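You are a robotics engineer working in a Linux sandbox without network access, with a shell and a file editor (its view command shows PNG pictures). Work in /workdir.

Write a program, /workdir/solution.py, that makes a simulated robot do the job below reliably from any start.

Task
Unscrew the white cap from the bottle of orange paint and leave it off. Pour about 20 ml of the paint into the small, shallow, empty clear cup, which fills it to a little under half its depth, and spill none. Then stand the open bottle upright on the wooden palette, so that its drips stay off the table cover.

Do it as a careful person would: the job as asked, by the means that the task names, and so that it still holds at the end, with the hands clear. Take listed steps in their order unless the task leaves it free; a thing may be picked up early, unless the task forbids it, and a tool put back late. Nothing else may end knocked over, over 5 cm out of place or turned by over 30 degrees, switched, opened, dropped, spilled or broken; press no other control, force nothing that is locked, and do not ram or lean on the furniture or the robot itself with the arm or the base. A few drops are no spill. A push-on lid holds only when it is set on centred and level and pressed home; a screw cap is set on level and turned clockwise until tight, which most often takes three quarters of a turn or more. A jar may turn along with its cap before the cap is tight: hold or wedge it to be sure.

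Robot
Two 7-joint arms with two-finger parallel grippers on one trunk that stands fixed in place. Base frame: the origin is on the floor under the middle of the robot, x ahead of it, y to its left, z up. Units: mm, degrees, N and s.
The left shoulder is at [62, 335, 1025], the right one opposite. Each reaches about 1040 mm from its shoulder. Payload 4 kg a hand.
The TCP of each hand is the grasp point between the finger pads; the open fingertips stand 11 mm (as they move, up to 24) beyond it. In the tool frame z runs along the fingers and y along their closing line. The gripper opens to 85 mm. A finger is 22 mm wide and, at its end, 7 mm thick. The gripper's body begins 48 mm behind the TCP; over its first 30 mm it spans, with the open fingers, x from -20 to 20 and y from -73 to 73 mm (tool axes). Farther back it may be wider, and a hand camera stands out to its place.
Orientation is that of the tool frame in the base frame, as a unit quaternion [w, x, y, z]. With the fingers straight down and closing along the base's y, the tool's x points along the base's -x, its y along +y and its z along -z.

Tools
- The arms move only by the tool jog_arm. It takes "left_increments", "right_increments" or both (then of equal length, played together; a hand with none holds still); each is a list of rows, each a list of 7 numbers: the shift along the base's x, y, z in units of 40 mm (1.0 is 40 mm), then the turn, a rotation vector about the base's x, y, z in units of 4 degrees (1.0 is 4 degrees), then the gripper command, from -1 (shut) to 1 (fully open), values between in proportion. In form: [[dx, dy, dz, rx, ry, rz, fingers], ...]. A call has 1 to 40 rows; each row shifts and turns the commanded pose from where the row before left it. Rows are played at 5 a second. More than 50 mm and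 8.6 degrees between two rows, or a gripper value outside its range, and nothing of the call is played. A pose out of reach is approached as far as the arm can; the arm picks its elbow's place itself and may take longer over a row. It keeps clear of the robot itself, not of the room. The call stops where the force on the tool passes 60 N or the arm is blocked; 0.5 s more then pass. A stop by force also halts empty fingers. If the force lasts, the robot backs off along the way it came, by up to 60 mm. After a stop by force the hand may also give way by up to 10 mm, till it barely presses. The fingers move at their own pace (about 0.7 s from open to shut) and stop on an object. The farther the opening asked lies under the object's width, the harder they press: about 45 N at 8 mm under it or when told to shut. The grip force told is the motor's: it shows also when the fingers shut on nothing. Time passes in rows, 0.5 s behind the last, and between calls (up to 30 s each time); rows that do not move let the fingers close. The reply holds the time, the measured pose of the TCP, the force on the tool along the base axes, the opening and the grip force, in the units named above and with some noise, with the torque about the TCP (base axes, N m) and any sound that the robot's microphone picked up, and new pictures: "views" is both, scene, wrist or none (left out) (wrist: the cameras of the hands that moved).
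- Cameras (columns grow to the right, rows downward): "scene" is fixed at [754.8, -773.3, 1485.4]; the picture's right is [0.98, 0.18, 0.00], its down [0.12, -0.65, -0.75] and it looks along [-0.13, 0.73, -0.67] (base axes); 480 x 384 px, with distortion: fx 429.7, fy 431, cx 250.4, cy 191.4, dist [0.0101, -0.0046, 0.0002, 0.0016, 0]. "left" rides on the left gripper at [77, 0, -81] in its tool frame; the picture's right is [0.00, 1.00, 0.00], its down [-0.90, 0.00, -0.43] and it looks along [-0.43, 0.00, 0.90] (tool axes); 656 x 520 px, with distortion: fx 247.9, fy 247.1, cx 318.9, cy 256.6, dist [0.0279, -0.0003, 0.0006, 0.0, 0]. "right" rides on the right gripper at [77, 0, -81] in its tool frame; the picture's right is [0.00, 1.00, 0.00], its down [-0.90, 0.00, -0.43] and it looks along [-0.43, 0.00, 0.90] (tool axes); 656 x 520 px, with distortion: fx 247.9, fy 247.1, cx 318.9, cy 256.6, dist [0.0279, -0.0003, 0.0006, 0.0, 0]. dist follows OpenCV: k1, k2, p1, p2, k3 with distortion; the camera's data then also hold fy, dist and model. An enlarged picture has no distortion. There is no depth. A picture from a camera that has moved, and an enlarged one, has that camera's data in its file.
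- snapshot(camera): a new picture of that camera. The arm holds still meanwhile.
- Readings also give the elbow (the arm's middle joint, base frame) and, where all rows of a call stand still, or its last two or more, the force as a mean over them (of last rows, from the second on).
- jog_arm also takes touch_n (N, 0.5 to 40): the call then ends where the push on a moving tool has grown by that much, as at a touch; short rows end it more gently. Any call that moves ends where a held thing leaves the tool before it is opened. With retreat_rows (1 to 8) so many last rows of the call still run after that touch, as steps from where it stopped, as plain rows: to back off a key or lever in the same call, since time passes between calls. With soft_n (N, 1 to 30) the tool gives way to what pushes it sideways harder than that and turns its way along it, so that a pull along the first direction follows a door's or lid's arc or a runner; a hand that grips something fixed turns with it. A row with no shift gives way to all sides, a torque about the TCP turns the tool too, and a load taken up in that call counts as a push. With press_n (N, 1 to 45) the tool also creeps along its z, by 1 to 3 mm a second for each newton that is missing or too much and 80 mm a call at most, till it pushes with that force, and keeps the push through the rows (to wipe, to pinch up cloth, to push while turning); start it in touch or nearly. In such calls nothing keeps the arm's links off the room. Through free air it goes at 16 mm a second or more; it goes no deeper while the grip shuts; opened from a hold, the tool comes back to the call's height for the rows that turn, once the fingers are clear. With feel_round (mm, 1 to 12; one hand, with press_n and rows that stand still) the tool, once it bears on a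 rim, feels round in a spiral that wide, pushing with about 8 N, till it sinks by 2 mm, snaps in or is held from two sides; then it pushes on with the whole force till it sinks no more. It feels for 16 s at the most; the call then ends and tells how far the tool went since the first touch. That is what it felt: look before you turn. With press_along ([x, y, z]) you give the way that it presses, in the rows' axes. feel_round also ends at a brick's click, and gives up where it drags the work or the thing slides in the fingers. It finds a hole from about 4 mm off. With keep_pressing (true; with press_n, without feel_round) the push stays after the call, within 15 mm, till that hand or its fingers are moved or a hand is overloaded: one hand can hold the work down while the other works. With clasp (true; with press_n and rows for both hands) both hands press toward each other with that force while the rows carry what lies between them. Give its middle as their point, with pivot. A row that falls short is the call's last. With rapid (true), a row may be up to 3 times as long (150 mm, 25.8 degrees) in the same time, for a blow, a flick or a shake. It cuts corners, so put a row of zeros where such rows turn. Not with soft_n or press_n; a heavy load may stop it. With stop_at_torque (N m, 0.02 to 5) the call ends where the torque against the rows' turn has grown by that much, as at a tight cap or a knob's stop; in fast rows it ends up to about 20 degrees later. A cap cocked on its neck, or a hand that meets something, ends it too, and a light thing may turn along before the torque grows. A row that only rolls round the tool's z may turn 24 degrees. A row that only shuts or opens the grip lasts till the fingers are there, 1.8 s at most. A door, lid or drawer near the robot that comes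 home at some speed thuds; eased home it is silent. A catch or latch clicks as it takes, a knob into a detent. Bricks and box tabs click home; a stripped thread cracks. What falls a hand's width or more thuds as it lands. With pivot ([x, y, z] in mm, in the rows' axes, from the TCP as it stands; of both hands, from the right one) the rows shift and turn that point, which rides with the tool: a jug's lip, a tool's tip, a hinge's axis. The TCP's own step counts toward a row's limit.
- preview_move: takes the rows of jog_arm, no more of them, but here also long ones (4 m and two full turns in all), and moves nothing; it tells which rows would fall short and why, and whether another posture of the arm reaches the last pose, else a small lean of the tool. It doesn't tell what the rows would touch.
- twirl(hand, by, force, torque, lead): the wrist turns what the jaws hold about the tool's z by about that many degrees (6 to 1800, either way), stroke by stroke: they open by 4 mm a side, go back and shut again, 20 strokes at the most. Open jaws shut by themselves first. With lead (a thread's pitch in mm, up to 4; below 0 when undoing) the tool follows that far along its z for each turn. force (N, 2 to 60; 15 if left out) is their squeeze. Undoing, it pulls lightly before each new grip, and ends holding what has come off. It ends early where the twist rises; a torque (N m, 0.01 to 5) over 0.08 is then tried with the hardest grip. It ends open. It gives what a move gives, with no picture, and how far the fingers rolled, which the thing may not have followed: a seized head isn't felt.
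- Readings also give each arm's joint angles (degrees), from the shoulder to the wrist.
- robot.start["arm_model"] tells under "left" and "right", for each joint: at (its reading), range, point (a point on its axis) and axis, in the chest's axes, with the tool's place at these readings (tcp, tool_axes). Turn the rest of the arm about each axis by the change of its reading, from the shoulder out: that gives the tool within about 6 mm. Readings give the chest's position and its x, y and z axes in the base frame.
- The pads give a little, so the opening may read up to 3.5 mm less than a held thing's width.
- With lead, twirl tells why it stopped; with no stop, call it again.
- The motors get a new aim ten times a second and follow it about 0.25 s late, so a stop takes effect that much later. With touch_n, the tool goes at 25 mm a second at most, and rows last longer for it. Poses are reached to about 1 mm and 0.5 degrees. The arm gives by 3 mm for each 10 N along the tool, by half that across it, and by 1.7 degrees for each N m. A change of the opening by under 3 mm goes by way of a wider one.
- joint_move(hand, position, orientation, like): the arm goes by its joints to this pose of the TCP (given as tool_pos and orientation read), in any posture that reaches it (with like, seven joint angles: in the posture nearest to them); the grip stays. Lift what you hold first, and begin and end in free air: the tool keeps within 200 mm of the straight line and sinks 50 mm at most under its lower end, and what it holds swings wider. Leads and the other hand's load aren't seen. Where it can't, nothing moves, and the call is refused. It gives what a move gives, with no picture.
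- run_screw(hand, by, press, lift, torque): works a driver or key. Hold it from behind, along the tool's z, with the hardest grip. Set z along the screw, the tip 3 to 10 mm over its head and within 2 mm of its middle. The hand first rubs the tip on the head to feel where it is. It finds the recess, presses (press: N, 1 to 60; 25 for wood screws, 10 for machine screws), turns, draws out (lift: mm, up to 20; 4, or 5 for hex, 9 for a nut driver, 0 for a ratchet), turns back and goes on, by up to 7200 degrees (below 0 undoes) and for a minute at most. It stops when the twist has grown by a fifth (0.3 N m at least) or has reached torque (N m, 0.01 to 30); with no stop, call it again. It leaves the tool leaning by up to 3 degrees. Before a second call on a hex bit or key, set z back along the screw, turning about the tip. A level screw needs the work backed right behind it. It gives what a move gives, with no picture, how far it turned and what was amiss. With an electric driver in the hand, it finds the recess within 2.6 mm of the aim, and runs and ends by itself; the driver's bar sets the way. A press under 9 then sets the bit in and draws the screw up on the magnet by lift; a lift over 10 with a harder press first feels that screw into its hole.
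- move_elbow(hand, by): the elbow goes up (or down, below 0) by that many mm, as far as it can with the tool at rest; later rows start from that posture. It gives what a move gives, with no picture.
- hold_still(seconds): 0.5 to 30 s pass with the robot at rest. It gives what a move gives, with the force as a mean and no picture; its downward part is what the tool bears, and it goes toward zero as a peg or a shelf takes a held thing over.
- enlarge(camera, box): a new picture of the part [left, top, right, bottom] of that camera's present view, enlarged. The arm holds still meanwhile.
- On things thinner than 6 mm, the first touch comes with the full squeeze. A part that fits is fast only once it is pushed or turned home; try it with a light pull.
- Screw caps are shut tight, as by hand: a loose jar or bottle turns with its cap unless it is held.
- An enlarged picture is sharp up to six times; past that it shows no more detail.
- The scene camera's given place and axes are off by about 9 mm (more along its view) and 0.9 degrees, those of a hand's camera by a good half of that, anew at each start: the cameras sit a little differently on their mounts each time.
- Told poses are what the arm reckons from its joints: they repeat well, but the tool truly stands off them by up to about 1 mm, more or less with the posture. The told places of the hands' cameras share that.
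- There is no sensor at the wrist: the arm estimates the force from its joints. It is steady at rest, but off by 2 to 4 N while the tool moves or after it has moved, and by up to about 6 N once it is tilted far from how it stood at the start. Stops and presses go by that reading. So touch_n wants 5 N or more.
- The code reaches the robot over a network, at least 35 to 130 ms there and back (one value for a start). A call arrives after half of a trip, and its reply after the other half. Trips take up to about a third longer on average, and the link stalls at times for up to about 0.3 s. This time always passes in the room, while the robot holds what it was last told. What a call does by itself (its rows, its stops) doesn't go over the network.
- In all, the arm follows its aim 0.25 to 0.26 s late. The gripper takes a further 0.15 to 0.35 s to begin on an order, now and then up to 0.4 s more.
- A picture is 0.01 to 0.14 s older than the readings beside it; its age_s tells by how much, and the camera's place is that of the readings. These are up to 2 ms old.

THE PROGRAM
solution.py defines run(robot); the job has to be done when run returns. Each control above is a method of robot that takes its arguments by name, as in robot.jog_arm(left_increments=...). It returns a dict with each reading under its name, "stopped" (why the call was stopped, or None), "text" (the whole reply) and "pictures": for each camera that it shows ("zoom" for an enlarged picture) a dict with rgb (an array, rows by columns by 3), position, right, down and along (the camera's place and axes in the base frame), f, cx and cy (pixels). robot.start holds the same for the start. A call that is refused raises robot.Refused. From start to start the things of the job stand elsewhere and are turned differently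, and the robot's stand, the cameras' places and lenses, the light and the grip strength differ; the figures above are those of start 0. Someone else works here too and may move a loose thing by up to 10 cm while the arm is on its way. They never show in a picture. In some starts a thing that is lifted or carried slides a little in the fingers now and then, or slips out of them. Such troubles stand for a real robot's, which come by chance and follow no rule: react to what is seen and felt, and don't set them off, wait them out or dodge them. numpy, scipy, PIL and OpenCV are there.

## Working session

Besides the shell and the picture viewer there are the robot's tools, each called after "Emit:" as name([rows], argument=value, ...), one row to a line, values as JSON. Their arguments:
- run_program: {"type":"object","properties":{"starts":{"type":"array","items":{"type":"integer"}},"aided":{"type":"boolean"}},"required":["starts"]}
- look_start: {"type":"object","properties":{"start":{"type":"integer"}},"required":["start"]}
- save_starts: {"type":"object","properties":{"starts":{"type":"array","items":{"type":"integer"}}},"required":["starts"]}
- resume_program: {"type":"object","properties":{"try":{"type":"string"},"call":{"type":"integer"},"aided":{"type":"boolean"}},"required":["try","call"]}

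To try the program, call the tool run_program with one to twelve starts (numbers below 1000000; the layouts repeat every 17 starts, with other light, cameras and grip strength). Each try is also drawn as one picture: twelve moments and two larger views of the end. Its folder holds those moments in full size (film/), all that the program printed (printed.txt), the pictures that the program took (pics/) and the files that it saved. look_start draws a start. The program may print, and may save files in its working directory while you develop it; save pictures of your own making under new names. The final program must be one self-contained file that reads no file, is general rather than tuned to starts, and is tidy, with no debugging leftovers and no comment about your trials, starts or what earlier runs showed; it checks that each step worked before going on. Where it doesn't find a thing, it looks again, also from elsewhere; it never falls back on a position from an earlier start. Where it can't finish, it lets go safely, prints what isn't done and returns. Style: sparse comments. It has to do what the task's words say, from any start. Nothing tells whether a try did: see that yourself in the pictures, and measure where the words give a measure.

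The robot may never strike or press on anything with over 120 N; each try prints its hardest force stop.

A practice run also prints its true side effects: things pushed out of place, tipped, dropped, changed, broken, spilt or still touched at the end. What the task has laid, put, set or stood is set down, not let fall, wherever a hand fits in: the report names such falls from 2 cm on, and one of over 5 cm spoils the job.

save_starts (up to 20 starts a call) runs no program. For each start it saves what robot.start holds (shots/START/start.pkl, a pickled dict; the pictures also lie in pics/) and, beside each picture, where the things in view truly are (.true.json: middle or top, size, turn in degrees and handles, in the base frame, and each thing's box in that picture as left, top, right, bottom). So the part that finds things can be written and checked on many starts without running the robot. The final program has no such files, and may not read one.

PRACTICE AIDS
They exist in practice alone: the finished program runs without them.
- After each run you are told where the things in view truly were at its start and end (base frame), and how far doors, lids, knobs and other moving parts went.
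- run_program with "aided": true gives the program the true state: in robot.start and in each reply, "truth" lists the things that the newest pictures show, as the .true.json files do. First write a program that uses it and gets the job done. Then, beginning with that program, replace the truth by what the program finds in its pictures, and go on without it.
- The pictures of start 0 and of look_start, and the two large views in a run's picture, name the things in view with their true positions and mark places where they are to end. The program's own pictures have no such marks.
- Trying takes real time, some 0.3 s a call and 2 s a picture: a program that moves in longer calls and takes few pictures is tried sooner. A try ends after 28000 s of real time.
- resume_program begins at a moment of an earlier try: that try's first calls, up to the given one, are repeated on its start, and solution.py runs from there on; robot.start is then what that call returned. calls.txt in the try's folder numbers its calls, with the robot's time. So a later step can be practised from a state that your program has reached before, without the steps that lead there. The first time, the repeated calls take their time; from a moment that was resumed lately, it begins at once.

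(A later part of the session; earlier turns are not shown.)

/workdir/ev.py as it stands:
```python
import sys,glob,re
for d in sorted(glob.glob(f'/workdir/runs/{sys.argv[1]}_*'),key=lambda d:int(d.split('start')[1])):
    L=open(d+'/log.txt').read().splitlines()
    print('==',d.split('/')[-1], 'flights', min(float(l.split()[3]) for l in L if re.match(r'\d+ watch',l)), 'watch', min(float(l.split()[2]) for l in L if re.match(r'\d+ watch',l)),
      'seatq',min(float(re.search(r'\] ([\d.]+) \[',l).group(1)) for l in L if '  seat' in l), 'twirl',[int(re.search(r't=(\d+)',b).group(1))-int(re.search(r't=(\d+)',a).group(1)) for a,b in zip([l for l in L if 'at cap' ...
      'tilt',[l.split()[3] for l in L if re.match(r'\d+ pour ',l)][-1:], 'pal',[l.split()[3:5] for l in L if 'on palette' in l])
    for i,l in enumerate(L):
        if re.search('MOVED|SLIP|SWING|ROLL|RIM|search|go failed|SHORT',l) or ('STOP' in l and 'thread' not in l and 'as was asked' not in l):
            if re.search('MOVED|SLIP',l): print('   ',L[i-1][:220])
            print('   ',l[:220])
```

Emit:
run_program(starts=[100,101,102,103,104,105,106,107,108,109,110,111])

```text
start 100: the program ran to its end; ended at 291 s after 246 calls; force stops 0; side effects: none; picture: runs/016_start100/film.png
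truly, at the start (base frame, mm): paint bottle middle [718.0, 112.0, 829.0], turned 56.0 degrees; portion cup middle [849.0, 56.0, 775.0], turned -139.0 degrees; paint palette middle [819.0, -276.0, 762.0], turned 133.0 degrees; round brush middle [572.0, 326.0, 828.0], turned -45.0 degrees; small rinse cup middle [595.0, 303.0, 790.0], turned 135.0 degrees; bottle cap middle [718.0, 112.0, 892.0], turned 56.0 degrees; white wine glass middle [698.0, 213.0, 835.0], turned 135.0 degrees
truly, at the end (base frame, mm): paint bottle middle [835.0, -142.0, 831.0], turned -13.0 degrees; portion cup middle [849.0, 56.0, 775.0], turned -139.0 degrees; paint palette middle [819.0, -276.0, 762.0], turned 133.0 degrees; white wine glass middle [698.0, 213.0, 835.0], turned 135.0 degrees; round brush middle [572.0, 326.0, 828.0], turned -45.0 degrees; bottle cap middle [510.0, 204.0, 769.0], turned -22.0 degrees; small rinse cup middle [595.0, 303.0, 790.0], turned 135.0 degrees; cup lid middle [788.0, 238.0, 789.0], turned 58.0 degrees; cup lid middle [829.0, 184.0, 784.0], turned 22.0 degrees; cup lid middle [1040.0, -171.0, 791.0], turned 20.0 degrees; cup of black paint middle [788.0, 238.0, 774.0], turned 58.0 degrees; small cup of black paint middle [829.0, 184.0, 771.0], turned 22.0 degrees; cup of mauve paint middle [1040.0, -171.0, 775.0], turned 20.0 degrees; easel arm middle [955.0, 296.0, 1079.0], turned to 63.0 degrees (shut 26.0, open 100.0); cup lid middle [1012.0, 51.0, 761.0], turned 177.0 degrees; cup lid middle [962.0, 113.0, 761.0], turned 136.0 degrees
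truly, parts that move: easel arm turns from 26 (shut) to 100 (open) degrees: 63 at the start, 63 to 63 on the way, 63 at the end; easel arm turns from 26 (shut) to 100 (open) degrees: 63 at the start, 63 to 63 on the way, 63 at the end; easel arm turns from 26 (shut) to 100 (open) degrees: 63 at the start, 63 to 63 on the way, 63 at the end
Not done: standing the bottle on the palette. Reason: the bottle could not be gripped

start 101: the program ran to its end; ended at 233 s after 215 calls; force stops 0; side effects: none; picture: runs/016_start101/film.png
truly, at the start (base frame, mm): paint bottle middle [691.0, -71.0, 829.0], turned -158.0 degrees; portion cup middle [610.0, 69.0, 775.0], turned 84.0 degrees; paint palette middle [806.0, -255.0, 762.0], turned 135.0 degrees; white wine glass middle [627.0, 213.0, 835.0], turned 135.0 degrees; round brush middle [501.0, 326.0, 828.0], turned -45.0 degrees; small rinse cup middle [524.0, 303.0, 790.0], turned 135.0 degrees; bottle cap middle [691.0, -71.0, 892.0], turned -158.0 degrees; cup lid middle [717.0, 238.0, 789.0], turned 58.0 degrees; cup of black paint middle [717.0, 238.0, 774.0], turned 58.0 degrees; cup lid middle [758.0, 184.0, 784.0], turned 22.0 degrees
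truly, at the end (base frame, mm): paint bottle middle [804.0, -258.0, 833.0], turned 174.0 degrees; portion cup middle [610.0, 69.0, 775.0], turned 84.0 degrees; paint palette middle [806.0, -255.0, 762.0], turned 135.0 degrees; white wine glass middle [627.0, 213.0, 835.0], turned 135.0 degrees; bottle cap middle [461.0, 140.0, 769.0], turned 136.0 degrees; cup lid middle [969.0, -171.0, 791.0], turned 20.0 degrees; round brush middle [501.0, 326.0, 828.0], turned -45.0 degrees; cup lid middle [717.0, 238.0, 789.0], turned 58.0 degrees; cup lid middle [758.0, 184.0, 784.0], turned 22.0 degrees; cup of mauve paint middle [969.0, -171.0, 775.0], turned 20.0 degrees; small rinse cup middle [524.0, 303.0, 790.0], turned 135.0 degrees; cup of black paint middle [717.0, 238.0, 774.0], turned 58.0 degrees; small cup of black paint middle [758.0, 184.0, 771.0], turned 22.0 degrees; table easel middle [956.0, 195.0, 960.0], turned -44.0 degrees; sunset painting middle [972.0, 180.0, 1030.0], turned -44.0 degrees; cup lid middle [891.0, 113.0, 761.0], turned 136.0 degrees
truly, parts that move: easel arm turns from 26 (shut) to 100 (open) degrees: 63 at the start, 63 to 63 on the way, 63 at the end
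Done: the cap is off, the cup holds about 20.1 ml and the bottle stands on the palette.

start 102: the program ran to its end; ended at 231 s after 214 calls; force stops 0; side effects: none; picture: runs/016_start102/film.png
truly, at the start (base frame, mm): paint bottle middle [880.0, -79.0, 829.0], turned -34.0 degrees; portion cup middle [791.0, -3.0, 775.0], turned -156.0 degrees; paint palette middle [754.0, -315.0, 762.0], turned -47.0 degrees; round brush middle [466.0, 291.0, 828.0], turned -45.0 degrees; white wine glass middle [592.0, 178.0, 835.0], turned 135.0 degrees; small rinse cup middle [489.0, 268.0, 790.0], turned 135.0 degrees; cup lid middle [682.0, 203.0, 789.0], turned 58.0 degrees; cup of black paint middle [682.0, 203.0, 774.0], turned 58.0 degrees; cup lid middle [723.0, 149.0, 784.0], turned 22.0 degrees; small cup of black paint middle [723.0, 149.0, 771.0], turned 22.0 degrees; cup lid middle [634.0, 412.0, 791.0], turned -81.0 degrees
truly, at the end (base frame, mm): paint bottle middle [752.0, -310.0, 833.0], turned -65.0 degrees; portion cup middle [791.0, -3.0, 775.0], turned -156.0 degrees; paint palette middle [754.0, -315.0, 762.0], turned -47.0 degrees; white wine glass middle [592.0, 178.0, 835.0], turned 135.0 degrees; cup lid middle [682.0, 203.0, 789.0], turned 58.0 degrees; cup lid middle [723.0, 149.0, 784.0], turned 22.0 degrees; cup lid middle [934.0, -207.0, 791.0], turned 20.0 degrees; round brush middle [466.0, 291.0, 828.0], turned -45.0 degrees; cup of black paint middle [682.0, 203.0, 774.0], turned 58.0 degrees; small rinse cup middle [489.0, 268.0, 790.0], turned 135.0 degrees; cup of mauve paint middle [934.0, -207.0, 775.0], turned 20.0 degrees; small cup of black paint middle [723.0, 149.0, 771.0], turned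 22.0 degrees; easel arm middle [849.0, 260.0, 1079.0], turned to 63.0 degrees (shut 26.0, open 100.0); table easel middle [920.0, 159.0, 960.0], turned -44.0 degrees; sunset painting middle [937.0, 145.0, 1030.0], turned -44.0 degrees; cup lid middle [855.0, 78.0, 761.0], turned 136.0 degrees
truly, parts that move: easel arm turns from 26 (shut) to 100 (open) degrees: 63 at the start, 63 to 63 on the way, 63 at the end; easel arm turns from 26 (shut) to 100 (open) degrees: 63 at the start, 63 to 63 on the way, 63 at the end; easel arm turns from 26 (shut) to 100 (open) degrees: 63 at the start, 63 to 63 on the way, 63 at the end
Done: the cap is off, the cup holds about 19.7 ml and the bottle stands on the palette.

start 103: the program ran to its end; ended at 215 s after 202 calls; force stops 0; side effects: none; picture: runs/016_start103/film.png
truly, at the start (base frame, mm): paint bottle middle [826.0, 27.0, 829.0], turned 163.0 degrees; portion cup middle [705.0, 95.0, 775.0], turned -175.0 degrees; paint palette middle [806.0, -255.0, 762.0], turned 135.0 degrees; round brush middle [501.0, 326.0, 828.0], turned -45.0 degrees; white wine glass middle [627.0, 213.0, 835.0], turned 135.0 degrees; small rinse cup middle [524.0, 303.0, 790.0], turned 135.0 degrees; cup lid middle [717.0, 238.0, 789.0], turned 58.0 degrees; cup of black paint middle [717.0, 238.0, 774.0], turned 58.0 degrees; bottle cap middle [826.0, 27.0, 892.0], turned 163.0 degrees
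truly, at the end (base frame, mm): paint bottle middle [805.0, -257.0, 833.0], turned 145.0 degrees; portion cup middle [705.0, 95.0, 775.0], turned -175.0 degrees; paint palette middle [806.0, -255.0, 762.0], turned 135.0 degrees; white wine glass middle [627.0, 213.0, 835.0], turned 135.0 degrees; bottle cap middle [467.0, 173.0, 769.0], turned -68.0 degrees; cup lid middle [969.0, -171.0, 791.0], turned 20.0 degrees; cup of mauve paint middle [969.0, -171.0, 775.0], turned 20.0 degrees; round brush middle [501.0, 326.0, 828.0], turned -45.0 degrees; small rinse cup middle [524.0, 303.0, 790.0], turned 135.0 degrees; cup lid middle [717.0, 238.0, 789.0], turned 58.0 degrees; cup lid middle [758.0, 184.0, 784.0], turned 22.0 degrees; cup of black paint middle [717.0, 238.0, 774.0], turned 58.0 degrees; small cup of black paint middle [758.0, 184.0, 771.0], turned 22.0 degrees; cup lid middle [997.0, 3.0, 761.0], turned -119.0 degrees; cup lid middle [941.0, 51.0, 761.0], turned 177.0 degrees
truly, parts that move: easel arm turns from 26 (shut) to 100 (open) degrees: 63 at the start, 63 to 63 on the way, 63 at the end; easel arm turns from 26 (shut) to 100 (open) degrees: 63 at the start, 63 to 63 on the way, 63 at the end; easel arm turns from 26 (shut) to 100 (open) degrees: 63 at the start, 63 to 63 on the way, 63 at the end
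Done: the cap is off, the cup holds about 21.6 ml and the bottle stands on the palette.

start 104: the program ran to its end; ended at 221 s after 189 calls; force stops 0; side effects: none; picture: runs/016_start104/film.png
truly, at the start (base frame, mm): 
truly, at the end (base frame, mm): paint bottle middle [805.0, -257.0, 833.0], turned 86.0 degrees; portion cup middle [565.0, 138.0, 775.0], turned 127.0 degrees; paint palette middle [806.0, -255.0, 762.0], turned 135.0 degrees; white wine glass middle [627.0, 213.0, 835.0], turned 135.0 degrees; bottle cap middle [440.0, 197.0, 769.0], turned -118.0 degrees; cup lid middle [969.0, -171.0, 791.0], turned 20.0 degrees; cup of mauve paint middle [969.0, -171.0, 775.0], turned 20.0 degrees; round brush middle [501.0, 326.0, 828.0], turned -45.0 degrees; small rinse cup middle [524.0, 303.0, 790.0], turned 135.0 degrees; cup lid middle [717.0, 238.0, 789.0], turned 58.0 degrees; cup lid middle [758.0, 184.0, 784.0], turned 22.0 degrees; cup of black paint middle [717.0, 238.0, 774.0], turned 58.0 degrees; small cup of black paint middle [758.0, 184.0, 771.0], turned 22.0 degrees; cup lid middle [997.0, 3.0, 761.0], turned -119.0 degrees; cup lid middle [941.0, 51.0, 761.0], turned 177.0 degrees
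truly, parts that move: easel arm turns from 26 (shut) to 100 (open) degrees: 63 at the start, 63 to 63 on the way, 63 at the end
Done: the cap is off, the cup holds about 19.1 ml and the bottle stands on the palette.

start 105: the program ran to its end; ended at 208 s after 193 calls; force stops 0; side effects: none; picture: runs/016_start105/film.png
truly, at the start (base frame, mm): paint bottle middle [655.0, -54.0, 829.0], turned 134.0 degrees; portion cup middle [567.0, 136.0, 775.0], turned -127.0 degrees; paint palette middle [774.0, -308.0, 762.0], turned -44.0 degrees; white wine glass middle [627.0, 213.0, 835.0], turned 135.0 degrees; bottle cap middle [655.0, -54.0, 892.0], turned 134.0 degrees; round brush middle [501.0, 326.0, 828.0], turned -45.0 degrees; small rinse cup middle [524.0, 303.0, 790.0], turned 135.0 degrees; cup lid middle [717.0, 238.0, 789.0], turned 58.0 degrees; cup of black paint middle [717.0, 238.0, 774.0], turned 58.0 degrees
truly, at the end (base frame, mm): paint bottle middle [772.0, -307.0, 833.0], turned 134.0 degrees; portion cup middle [567.0, 136.0, 775.0], turned -127.0 degrees; paint palette middle [774.0, -308.0, 762.0], turned -44.0 degrees; white wine glass middle [627.0, 213.0, 835.0], turned 135.0 degrees; bottle cap middle [437.0, 217.0, 769.0], turned -54.0 degrees; cup lid middle [717.0, 238.0, 789.0], turned 58.0 degrees; round brush middle [501.0, 326.0, 828.0], turned -45.0 degrees; small rinse cup middle [524.0, 303.0, 790.0], turned 135.0 degrees; cup lid middle [969.0, -171.0, 791.0], turned 20.0 degrees; small cup of black paint middle [758.0, 184.0, 771.0], turned 22.0 degrees; cup of black paint middle [717.0, 238.0, 774.0], turned 58.0 degrees; cup of mauve paint middle [969.0, -171.0, 775.0],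 turned 20.0 degrees; table easel middle [956.0, 195.0, 960.0], turned -44.0 degrees; sunset painting middle [972.0, 180.0, 1030.0], turned -44.0 degrees; cup lid middle [891.0, 113.0, 761.0], turned 136.0 degrees
Done: the cap is off, the cup holds about 20.3 ml and the bottle stands on the palette.

start 106: the program ran to its end; ended at 197 s after 193 calls; force stops 0; side effects: none; picture: runs/016_start106/film.png
truly, at the start (base frame, mm): 
truly, at the end (base frame, mm): paint bottle middle [804.0, -256.0, 833.0], turned -65.0 degrees; portion cup middle [467.0, 191.0, 775.0], turned -84.0 degrees; paint palette middle [806.0, -255.0, 762.0], turned 135.0 degrees; white wine glass middle [627.0, 213.0, 835.0], turned 135.0 degrees; round brush middle [501.0, 326.0, 828.0], turned -45.0 degrees; cup lid middle [969.0, -171.0, 791.0], turned 20.0 degrees; cup lid middle [717.0, 238.0, 789.0], turned 58.0 degrees; small rinse cup middle [524.0, 303.0, 790.0], turned 135.0 degrees; cup of mauve paint middle [969.0, -171.0, 775.0], turned 20.0 degrees; cup of black paint middle [717.0, 238.0, 774.0], turned 58.0 degrees; small cup of black paint middle [758.0, 184.0, 771.0], turned 22.0 degrees; table easel middle [956.0, 195.0, 960.0], turned -44.0 degrees; sunset painting middle [972.0, 180.0, 1030.0], turned -44.0 degrees; cup lid middle [891.0, 113.0, 761.0], turned 136.0 degrees; bottle cap middle [556.0, 440.0, 769.0], turned 111.0 degrees; cup lid middle [997.0, 3.0, 761.0], turned -119.0 degrees
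truly, parts that move: easel arm turns from 26 (shut) to 100 (open) degrees: 63 at the start, 63 to 63 on the way, 63 at the end
Done: the cap is off, the cup holds about 18.5 ml and the bottle stands on the palette.

start 107: the program ran to its end; ended at 214 s after 202 calls; force stops 0; side effects: none; picture: runs/016_start107/film.png
truly, at the start (base frame, mm): paint bottle middle [751.0, 0.0, 829.0], turned 68.0 degrees; portion cup middle [747.0, -115.0, 775.0], turned 44.0 degrees; paint palette middle [841.0, -290.0, 762.0], turned 135.0 degrees; round brush middle [537.0, 291.0, 828.0], turned -45.0 degrees; white wine glass middle [662.0, 178.0, 835.0], turned 135.0 degrees; small rinse cup middle [559.0, 268.0, 790.0], turned 135.0 degrees; bottle cap middle [751.0, 0.0, 892.0], turned 68.0 degrees
truly, at the end (base frame, mm): paint bottle middle [840.0, -293.0, 833.0], turned 25.0 degrees; portion cup middle [747.0, -115.0, 775.0], turned 44.0 degrees; paint palette middle [841.0, -290.0, 762.0], turned 135.0 degrees; white wine glass middle [662.0, 178.0, 835.0], turned 135.0 degrees; cup lid middle [1005.0, -207.0, 791.0], turned 20.0 degrees; cup of mauve paint middle [1005.0, -207.0, 775.0], turned 20.0 degrees; round brush middle [537.0, 291.0, 828.0], turned -45.0 degrees; cup lid middle [753.0, 203.0, 789.0], turned 58.0 degrees; cup lid middle [793.0, 149.0, 784.0], turned 22.0 degrees; small rinse cup middle [559.0, 268.0, 790.0], turned 135.0 degrees; bottle cap middle [468.0, 172.0, 769.0], turned -163.0 degrees; cup of black paint middle [753.0, 203.0, 774.0], turned 58.0 degrees; small cup of black paint middle [793.0, 149.0, 771.0], turned 22.0 degrees; easel arm middle [920.0, 260.0, 1079.0], turned to 63.0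 degrees (shut 26.0, open 100.0); table easel middle [991.0, 159.0, 960.0], turned -44.0 degrees; sunset painting middle [1007.0, 145.0, 1030.0], turned -44.0 degrees
truly, parts that move: easel arm turns from 26 (shut) to 100 (open) degrees: 63 at the start, 63 to 63 on the way, 63 at the end; easel arm turns from 26 (shut) to 100 (open) degrees: 63 at the start, 63 to 63 on the way, 63 at the end; easel arm turns from 26 (shut) to 100 (open) degrees: 63 at the start, 63 to 63 on the way, 63 at the end
Done: the cap is off, the cup holds about 19.6 ml and the bottle stands on the palette.

start 108: the program ran to its end; ended at 234 s after 204 calls; force stops 0; side effects: none; picture: runs/016_start108/film.png
truly, at the start (base frame, mm): paint bottle middle [654.0, -121.0, 829.0], turned 118.0 degrees; portion cup middle [634.0, 79.0, 775.0], turned 18.0 degrees; paint palette middle [771.0, -290.0, 762.0], turned 135.0 degrees; white wine glass middle [592.0, 178.0, 835.0], turned 135.0 degrees; bottle cap middle [654.0, -121.0, 892.0], turned 118.0 degrees; round brush middle [466.0, 291.0, 828.0], turned -45.0 degrees; small rinse cup middle [489.0, 268.0, 790.0], turned 135.0 degrees; cup lid middle [682.0, 203.0, 789.0], turned 58.0 degrees; cup of black paint middle [682.0, 203.0, 774.0], turned 58.0 degrees; cup lid middle [723.0, 149.0, 784.0], turned 22.0 degrees; small cup of black paint middle [723.0, 149.0, 771.0], turned 22.0 degrees
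truly, at the end (base frame, mm): paint bottle middle [761.0, -292.0, 833.0], turned 85.0 degrees; portion cup middle [634.0, 79.0, 775.0], turned 18.0 degrees; paint palette middle [771.0, -290.0, 762.0], turned 135.0 degrees; white wine glass middle [592.0, 178.0, 835.0], turned 135.0 degrees; cup lid middle [682.0, 203.0, 789.0], turned 58.0 degrees; round brush middle [466.0, 291.0, 828.0], turned -45.0 degrees; bottle cap middle [421.0, 133.0, 769.0], turned 42.0 degrees; cup lid middle [723.0, 149.0, 784.0], turned 22.0 degrees; cup lid middle [934.0, -207.0, 791.0], turned 20.0 degrees; cup of black paint middle [682.0, 203.0, 774.0], turned 58.0 degrees; small rinse cup middle [489.0, 268.0, 790.0], turned 135.0 degrees; small cup of black paint middle [723.0, 149.0, 771.0], turned 22.0 degrees; cup of mauve paint middle [934.0, -207.0, 775.0], turned 20.0 degrees; table easel middle [920.0, 159.0, 960.0], turned -44.0 degrees; sunset painting middle [937.0, 145.0, 1030.0], turned -44.0 degrees; cup lid middle [855.0, 78.0, 761.0], turned 136.0 degrees
truly, parts that move: easel arm turns from 26 (shut) to 100 (open) degrees: 63 at the start, 63 to 63 on the way, 63 at the end; easel arm turns from 26 (shut) to 100 (open) degrees: 63 at the start, 63 to 63 on the way, 63 at the end; easel arm turns from 26 (shut) to 100 (open) degrees: 63 at the start, 63 to 63 on the way, 63 at the end
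Done: the cap is off, the cup holds about 19.4 ml and the bottle stands on the palette.

start 109: the program ran to its end; ended at 246 s after 224 calls; force stops 0; side effects: none; picture: runs/016_start109/film.png
truly, at the start (base frame, mm): paint bottle middle [480.0, -342.0, 829.0], turned 108.0 degrees; portion cup middle [666.0, -540.0, 775.0], turned -30.0 degrees; paint palette middle [440.0, -750.0, 762.0], turned 90.0 degrees; bottle cap middle [480.0, -342.0, 892.0], turned 108.0 degrees; white wine glass middle [644.0, -292.0, 835.0], turned 90.0 degrees; round brush middle [635.0, -124.0, 828.0], turned -90.0 degrees; small rinse cup middle [635.0, -156.0, 790.0], turned 90.0 degrees; cup lid middle [717.0, -405.0, 784.0], turned -23.0 degrees
truly, at the end (base frame, mm): paint bottle middle [457.0, -752.0, 833.0], turned 44.0 degrees; portion cup middle [666.0, -540.0, 775.0], turned -30.0 degrees; paint palette middle [440.0, -750.0, 762.0], turned 90.0 degrees; white wine glass middle [644.0, -292.0, 835.0], turned 90.0 degrees; cup lid middle [615.0, -806.0, 791.0], turned -25.0 degrees; cup of mauve paint middle [615.0, -806.0, 775.0], turned -25.0 degrees; small rinse cup middle [635.0, -156.0, 790.0], turned 90.0 degrees; easel arm middle [885.0, -416.0, 1079.0], turned to 63.0 degrees (shut 26.0, open 100.0); cup lid middle [726.0, -339.0, 789.0], turned 13.0 degrees; cup of black paint middle [726.0, -339.0, 774.0], turned 13.0 degrees; cup lid middle [717.0, -405.0, 784.0], turned -23.0 degrees; small cup of black paint middle [717.0, -405.0, 771.0], turned -23.0 degrees; cup lid middle [757.0, -703.0, 761.0], turned -164.0 degrees; cup lid middle [752.0, -629.0, 761.0], turned 132.0 degrees; easel arm middle [976.0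, -315.0, 1083.0], turned to 63.0 degrees (shut 26.0, open 100.0); cup lid middle [793.0, -871.0, 851.0], turned 16.0 degrees
truly, parts that move: easel arm turns from 26 (shut) to 100 (open) degrees: 63 at the start, 63 to 63 on the way, 63 at the end; easel arm turns from 26 (shut) to 100 (open) degrees: 63 at the start, 63 to 63 on the way, 63 at the end; easel arm turns from 26 (shut) to 100 (open) degrees: 63 at the start, 63 to 63 on the way, 63 at the end
Done: the cap is off, the cup holds about 20.2 ml and the bottle stands on the palette.

start 110: the program ran to its end; ended at 199 s after 203 calls; force stops 0; side effects: none; picture: runs/016_start110/film.png
truly, at the start (base frame, mm): paint bottle middle [835.0, -47.0, 829.0], turned -24.0 degrees; portion cup middle [698.0, 54.0, 775.0], turned -45.0 degrees; paint palette middle [756.0, -262.0, 762.0], turned -46.0 degrees; white wine glass middle [627.0, 213.0, 835.0], turned 135.0 degrees; round brush middle [501.0, 326.0, 828.0], turned -45.0 degrees; small rinse cup middle [524.0, 303.0, 790.0], turned 135.0 degrees
truly, at the end (base frame, mm): 
truly, parts that move: easel arm turns from 26 (shut) to 100 (open) degrees: 63 at the start, 63 to 63 on the way, 63 at the end
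Done: the cap is off, the cup holds about 19.2 ml and the bottle stands on the palette.

start 111: the program ran to its end; ended at 228 s after 208 calls; force stops 0; side effects: none; picture: runs/016_start111/film.png
truly, at the start (base frame, mm): paint bottle middle [933.0, -105.0, 829.0], turned -75.0 degrees; portion cup middle [647.0, -1.0, 775.0], turned 45.0 degrees; paint palette middle [841.0, -290.0, 762.0], turned 135.0 degrees; round brush middle [537.0, 291.0, 828.0], turned -45.0 degrees; white wine glass middle [662.0, 178.0, 835.0], turned 135.0 degrees; small rinse cup middle [559.0, 268.0, 790.0], turned 135.0 degrees; cup lid middle [753.0, 203.0, 789.0], turned 58.0 degrees; cup of black paint middle [753.0, 203.0, 774.0], turned 58.0 degrees
truly, at the end (base frame, mm): paint bottle middle [841.0, -291.0, 833.0], turned -95.0 degrees; portion cup middle [647.0, -1.0, 775.0], turned 45.0 degrees; paint palette middle [841.0, -290.0, 762.0], turned 135.0 degrees; white wine glass middle [662.0, 178.0, 835.0], turned 135.0 degrees; cup lid middle [1005.0, -207.0, 791.0], turned 20.0 degrees; cup of mauve paint middle [1005.0, -207.0, 775.0], turned 20.0 degrees; round brush middle [537.0, 291.0, 828.0], turned -45.0 degrees; bottle cap middle [472.0, 161.0, 769.0], turned -91.0 degrees; small rinse cup middle [559.0, 268.0, 790.0], turned 135.0 degrees; cup of black paint middle [753.0, 203.0, 774.0], turned 58.0 degrees; small cup of black paint middle [793.0, 149.0, 771.0], turned 22.0 degrees; easel arm middle [920.0, 260.0, 1079.0], turned to 63.0 degrees (shut 26.0, open 100.0); table easel middle [991.0, 159.0, 960.0], turned -44.0 degrees; sunset painting middle [1007.0, 145.0, 1030.0], turned -44.0 degrees; cup lid middle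 [976.0, 15.0, 761.0], turned 177.0 degrees; cup lid middle [1033.0, -33.0, 761.0], turned -119.0 degrees
truly, parts that move: easel arm turns from 26 (shut) to 100 (open) degrees: 63 at the start, 63 to 63 on the way, 63 at the end; easel arm turns from 26 (shut) to 100 (open) degrees: 63 at the start, 63 to 63 on the way, 63 at the end; easel arm turns from 26 (shut) to 100 (open) degrees: 63 at the start, 63 to 63 on the way, 63 at the end
Done: the cap is off, the cup holds about 23.1 ml and the bottle stands on the palette.
```

```bash
cd /workdir && python3 ev.py 016; tail -45 runs/016_start100/log.txt | cut -c1-260
```

```text
== 016_start100 flights 40.0 watch 47.08 seatq 0.4 twirl [29] tilt ['81.60'] pal []
    76   seat [-1.6, 0.5, 7.0, -3.3] 0.63 [r t=149 p=[749.   3. 850.] j=[ 18.  68. -13. 100.  -1. -71.  13.] F=[ 0.  2. -4.] op=60.1 ez=1181]
    76 SLIP
    193   seat [-5.0, 0.0, 9.5, 0.7] 0.54 [r t=228 p=[ 829. -150.  850.] j=[ 17.  70. -11.  90. -28. -70.  19.] F=[-1.  2. -1.] op=60.1 ez=1170]
    193 SLIP
    201   relook bottle lr [864.1, -136.8] 0.42 28.47
    201 MOVED bottle
    208   relook bottle lr [839.4, -140.2] 0.53 24.94
    208 MOVED bottle
    213 search bottle [838.4, -148.6] 0.27
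    217   relook bottle r [845.6, -139.7] 0.44 11.47
    217 MOVED bottle
    222 search bottle [839.5, -150.2] 0.39
    225   relook bottle r [846.3, -139.6] 0.44 12.61
    225 MOVED bottle
    230 search bottle [839.5, -149.6] 0.39
    233   relook bottle r [845.7, -139.5] 0.46 11.82
    233 MOVED bottle
    238 search bottle [839.4, -149.3] 0.40
    241   relook bottle r [845.8, -139.5] 0.46 11.75
    241 MOVED bottle
== 016_start101 flights 40.0 watch 48.08 seatq 0.45 twirl [28] tilt ['82.00'] pal [['102.72', '0.00'], ['134.88', '0.00']]
    76   seat [-5.9, 0.2, 5.9, -2.6] 0.64 [r t=142 p=[650. -19. 849.] j=[ 15.  68. -14. 118.   8. -88.  14.] F=[-2. -5. -2.] op=60.0 ez=1184]
    76 SLIP
== 016_start102 flights 40.0 watch 48.03 seatq 0.4 twirl [13] tilt ['81.60'] pal [['82.05', '0.00'], ['126.37', '0.00']]
== 016_start103 flights 40.0 watch 48.33 seatq 0.44 twirl [12] tilt ['81.80'] pal [['93.25', '0.00'], ['124.68', '0.00']]
== 016_start104 flights 40.0 watch 47.08 seatq 0.45 twirl [12] tilt ['81.60'] pal [['104.10', '0.00'], ['147.02', '0.00']]
== 016_start105 flights 40.0 watch 47.08 seatq 0.54 twirl [13] tilt ['81.40'] pal [['96.48', '0.00'], ['123.37', '0.00']]
== 016_start106 flights 40.0 watch 48.33 seatq 0.4 twirl [12] tilt ['81.40'] pal [['99.49', '0.00'], ['122.99', '0.00']]
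== 016_start107 flights 40.0 watch 48.33 seatq 0.5 twirl [13] tilt ['82.00'] pal [['80.96', '0.00'], ['129.56', '0.00']]
== 016_start108 flights 40.0 watch 47.08 seatq 0.42 twirl [28] tilt ['81.60'] pal [['80.05', '0.00'], ['109.72', '0.00']]
    23   relook bottle lr [661.9, -114.4] 0.81 10.50
    23 MOVED bottle
== 016_start109 flights 40.0 watch 41.25 seatq 0.42 twirl [29] tilt ['81.60'] pal [['54.33', '0.00'], ['86.57', '0.00']]
== 016_start110 flights 40.0 watch 48.33 seatq 0.45 twirl [13] tilt ['81.60'] pal [['101.56', '7.86'], ['117.91', '8.61']]
== 016_start111 flights 40.0 watch 36.22 seatq 0.34 twirl [30] tilt ['84'] pal [['81.16', '0.00'], ['125.89', '0.00']]
201   relook glass l [764.2, 130.5] 0.05 107.44
204 watch 47.08 40.00
205 fly [l t=242 p=[ 696.  160. 1045.] j=[-160.  -41. -132.   80.  -83.   80.  105.] F=[ 1. -2. -2.] op=85.3 ez=1339]
206 fly [r t=245 p=[ 794. -112.  984.] j=[ 27.  58. -15.  84. -60. -73.  41.] F=[-1.  2. -1.] op=85.3 ez=1251]
208   relook bottle lr [839.4, -140.2] 0.53 24.94
208 MOVED bottle
208   relook cup l [848.7, -3.4] 0.01 59.04
208   relook glass l [695.7, 213.3] 0.08 0.76
211 watch 50.83 40.00
212 fly [l t=251 p=[ 593.  169. 1103.] j=[-146.  -21. -124.  101.  -74.   68.  101.] F=[-0. -0. -3.] op=85.3 ez=1415]
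213 search bottle [838.4, -148.6] 0.27
213 watch 48.33 40.00
214 fly [l t=254 p=[ 628.  119. 1044.] j=[-145.  -30. -128.  100.  -84.   64.  105.] F=[ 2. -1. -2.] op=85.3 ez=1387]
215 fly [r t=257 p=[ 769. -123.  984.] j=[ 28.  55. -15.  90. -59. -75.  37.] F=[-2.  3.  0.] op=85.3 ez=1265]
217   relook bottle r [845.6, -139.7] 0.44 11.47
217 MOVED bottle
217   relook cup l [799.6, 87.1] 0.02 57.78
217   relook glass l [764.7, 203.6] 0.03 69.08
220 watch 55.02 40.00
221 fly [l t=263 p=[ 632.  125. 1045.] j=[-146.  -30. -128.  100.  -84.   64.  105.] F=[ 0.  0. -3.] op=85.3 ez=1385]
222 search bottle [839.5, -150.2] 0.39
222 watch 48.33 40.00
223 fly [l t=266 p=[ 630.  118. 1045.] j=[-145.  -30. -128.  100.  -84.   64.  105.] F=[ 1. -1. -2.] op=85.3 ez=1386]
225   relook bottle r [846.3, -139.6] 0.44 12.61
225 MOVED bottle
225   relook cup l [897.7, 84.7] 0.01 57.51
225   relook glass l [781.7, 211.6] 0.04 85.35
228 watch 55.38 40.00
229 fly [l t=273 p=[ 633.  125. 1044.] j=[-145.  -30. -128.  100.  -84.   64.  105.] F=[ 2. -1. -2.] op=85.3 ez=1385]
230 search bottle [839.5, -149.6] 0.39
230 watch 48.33 40.00
231 fly [l t=276 p=[ 630.  119. 1044.] j=[-145.  -30. -128.  100.  -84.   64.  105.] F=[ 2. -1. -3.] op=85.3 ez=1385]
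233   relook bottle r [845.7, -139.5] 0.46 11.82
233 MOVED bottle
233   relook cup l [886.4, 98.2] 0.01 57.32
233   relook glass l [767.2, 202.6] 0.04 71.70
236 watch 55.12 40.00
237 fly [l t=282 p=[ 632.  125. 1045.] j=[-146.  -30. -128.  100.  -85.   65.  106.] F=[ 0. -1. -2.] op=85.3 ez=1385]
238 search bottle [839.4, -149.3] 0.40
238 watch 48.33 40.00
239 fly [l t=286 p=[ 630.  118. 1045.] j=[-145.  -30. -128.  100.  -84.   64.  105.] F=[ 2.  0. -2.] op=85.3 ez=1386]
241   relook bottle r [845.8, -139.5] 0.46 11.75
241 MOVED bottle
241   relook cup l [939.2, 115.9] 0.01 109.26
241   relook glass l [781.9, 210.4] 0.04 85.64
```

View /workdir/runs/016_start100/film.png

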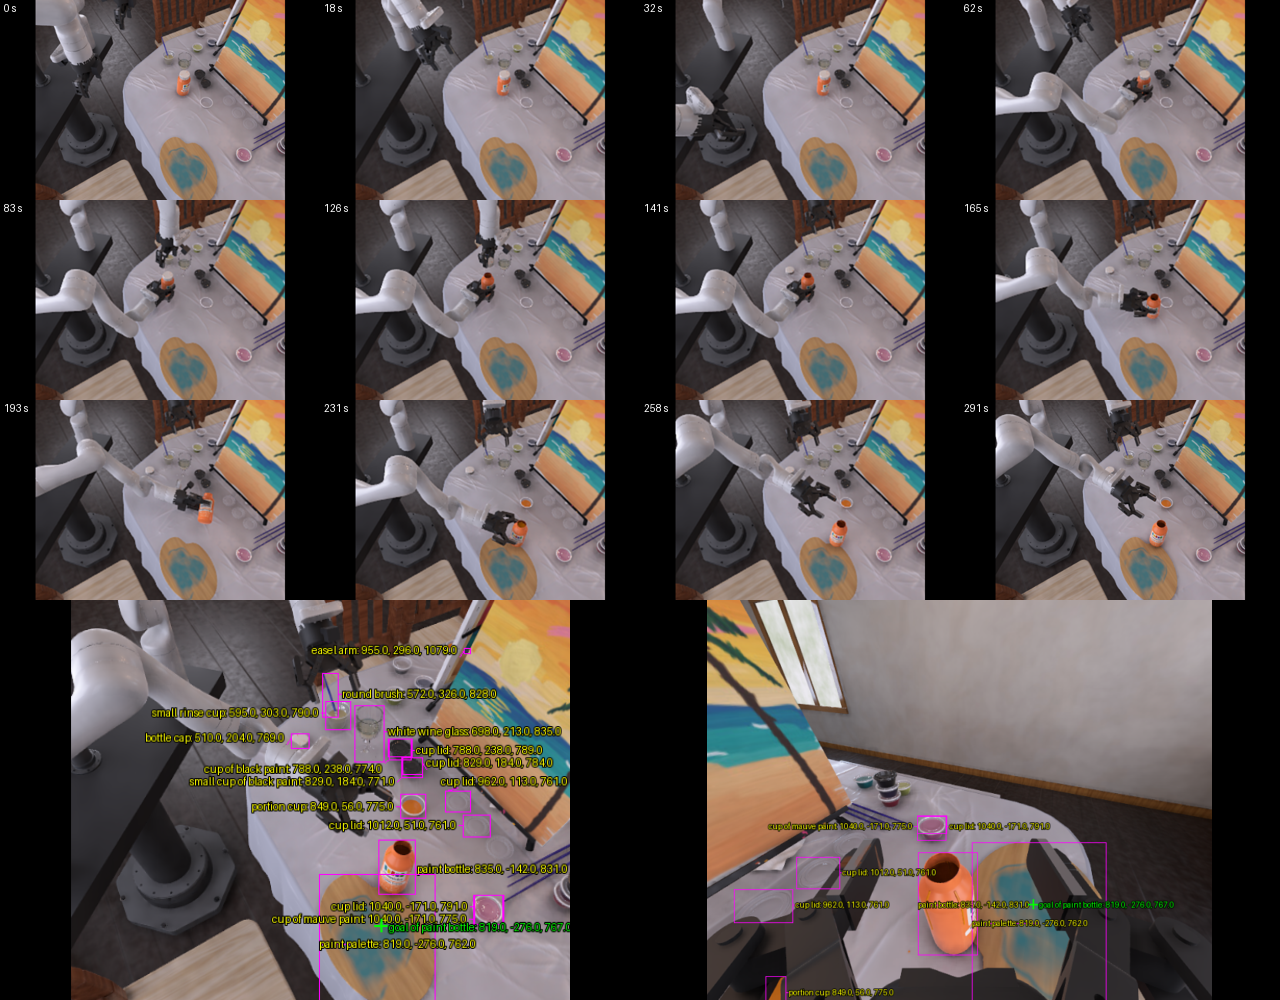

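```bash
cd /workdir && grep -n "" runs/016_start100/log.txt | sed -n '/^[0-9]*:17[5-9] /,/^[0-9]*:205 /p' | cut -c1-260; grep -A12 "76 SLIP" runs/016_start100/log.txt | cut -c1-220; ls runs/016_start100/pics | tail -32; grep -E "^[0-9]+ (pour|rim|poured)" runs/016_start111/log.txt | cut -c1-200
```

```text
128:175 pour 207.60 81.60 17.88 0.48 0.29 60.1
129:179   seat [-0.1, -0.6, 4.1, -3.0] 0.56 [r t=214 p=[845.  -4. 849.] j=[ 38.  77.   3.  67. -51. -60.  91.] F=[-1.  1. -3.] op=60.1 ez=1116]
130:180 poured 20.53
131:180 route [[848.0, -23.7, 0.0], [817.6, -276.6, -10.0]]
132:180 watch 49.58 40.00
133:181 fly [l t=222 p=[ 663.  127. 1053.] j=[-162.  -40. -137.   84.  -86.   85.  114.] F=[ 1. -0. -2.] op=85.3 ez=1344]
134:182   relook glass l [764.5, 130.2] 0.04 107.87
135:182   relook palette l [832.1, -299.0] 0.77 26.73
136:184   seat [-0.1, 0.3, 4.5, -3.4] 0.53 [r t=223 p=[844. -23. 850.] j=[ 25.  74. -14.  76. -33. -64.  28.] F=[-0.  1. -2.] op=60.1 ez=1142]
137:185   relook glass l [764.3, 130.4] 0.04 107.57
138:185   relook palette l [831.3, -296.1] 0.80 23.85
139:187   seat [-0.1, 0.3, 4.3, -3.3] 0.56 [r t=225 p=[839. -66. 850.] j=[ 22.  72. -14.  81. -32. -66.  26.] F=[-1.  2. -3.] op=60.1 ez=1153]
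140:188   relook glass l [764.7, 129.7] 0.04 108.41
141:190   seat [-0.3, 0.2, 4.3, -3.3] 0.57 [r t=226 p=[ 834. -108.  851.] j=[ 20.  71. -13.  86. -30. -68.  22.] F=[-2.  1. -2.] op=60.1 ez=1164]
142:191   relook glass l [764.3, 130.2] 0.04 107.73
143:193   seat [-5.0, 0.0, 9.5, 0.7] 0.54 [r t=228 p=[ 829. -150.  850.] j=[ 17.  70. -11.  90. -28. -70.  19.] F=[-1.  2. -1.] op=60.1 ez=1170]
144:193 SLIP
145:194 STOP jog_arm stopped in row 4 (right hand): the force on the tool changed by as much as was asked; the commanded pose now lies on the row's line, as far along as the tool got
146:194 set down [r t=230 p=[ 830. -150.  850.] j=[ 17.  70. -11.  89. -28. -70.  19.] F=[-1.  2. -1.] op=60.1 ez=1170]
147:198   relook bottle lr [836.7, -144.6] 0.46 9.53
148:198   relook cup lr [770.6, -23.1] 0.02 110.43
149:198   relook glass l [764.2, 129.2] 0.04 108.39
150:201   relook bottle lr [864.1, -136.8] 0.42 28.47
151:201 MOVED bottle
152:201   relook cup l [790.9, 55.1] 0.02 57.15
153:201   relook glass l [764.2, 130.5] 0.05 107.44
154:204 watch 47.08 40.00
155:205 fly [l t=242 p=[ 696.  160. 1045.] j=[-160.  -41. -132.   80.  -83.   80.  105.] F=[ 1. -2. -2.] op=85.3 ez=1339]
76 SLIP
78 set down [r t=151 p=[749.   3. 842.] j=[ 19.  70. -13.  99.  -1. -73.  13.] F=[2. 1. 1.] op=60.1 ez=1171]
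82   relook bottle lr [756.4, 3.1] 0.77 4.41
82   relook cup l [848.8, 55.1] 0.14 3.37
82   relook glass l [697.6, 212.7] 0.12 1.64
85   relook bottle lr [756.5, 2.6] 0.77 0.53
85   relook cup l [849.0, 55.0] 0.14 3.47
85   relook glass l [697.5, 212.7] 0.13 1.53
89 closed [r t=161 p=[752.   1. 834.] j=[ 18.  70. -12.  98.  -0. -72.  12.] F=[-0.  1.  4.] op=60.3 ez=1167] [2.1, 0.1, 0.6, -0.7] 0.58
89 route [[756.5, 2.6, 23.3], [821.0, -35.2, 0.0], [848.0, -23.7, 0.0]]
89 watch 52.08 40.00
90   relook glass l [697.3, 212.5] 0.13 1.60
90   relook cup l [849.1, 55.0] 0.14 3.52
225_left.json
225_left.png
226_right.json
226_right.png
233_left.json
233_left.png
234_right.json
234_right.png
239_left.json
239_left.png
242_left.json
242_left.png
243_right.json
243_right.png
249_left.json
249_left.png
251_left.json
251_left.png
252_right.json
252_right.png
258_left.json
258_left.png
260_left.json
260_left.png
261_right.json
261_right.png
266_left.json
266_left.png
268_left.json
268_left.png
269_right.json
269_right.png
100 rim [647.6, -1.2] 0.29
105 pour 163.80 48 0.00 0.00 0.28 61.1
108 pour 165.70 52 0.00 0.00 0.28 61.1
111 pour 167.20 56 0.00 0.00 0.28 61.1
114 pour 168.50 60 0.00 0.00 0.28 61.1
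117 pour 170.10 64 0.00 0.00 0.28 61.1
120 pour 171.60 68 0.00 0.00 0.28 61.1
123 pour 172.90 72 0.00 0.00 0.28 60.5
126 pour 174.20 73 0.00 0.00 0.29 60.5
129 pour 175.50 74 0.00 0.00 0.29 60.5
132 pour 176.80 75 0.00 0.00 0.29 60.5
135 pour 178.10 76 0.00 0.00 0.28 60.5
138 pour 179.40 77 0.00 0.00 0.28 60.5
141 pour 180.90 78 0.00 0.00 0.29 60.5
144 pour 182.20 79 0.04 0.02 0.28 60.5
147 pour 183.60 80 0.05 0.02 0.28 60.5
150 pour 184.90 81 0.05 0.00 0.28 60.5
153 pour 186.30 82 0.05 -0.00 0.28 60.5
156 pour 187.60 83 0.05 0.00 0.28 60.5
159 pour 188.90 84 4.46 1.70 0.27 60.5
161 pour 190.00 84 12.91 5.36 0.27 60.5
163 pour 191.10 84 19.22 6.71 0.29 60.5
168 poured 23.05
```

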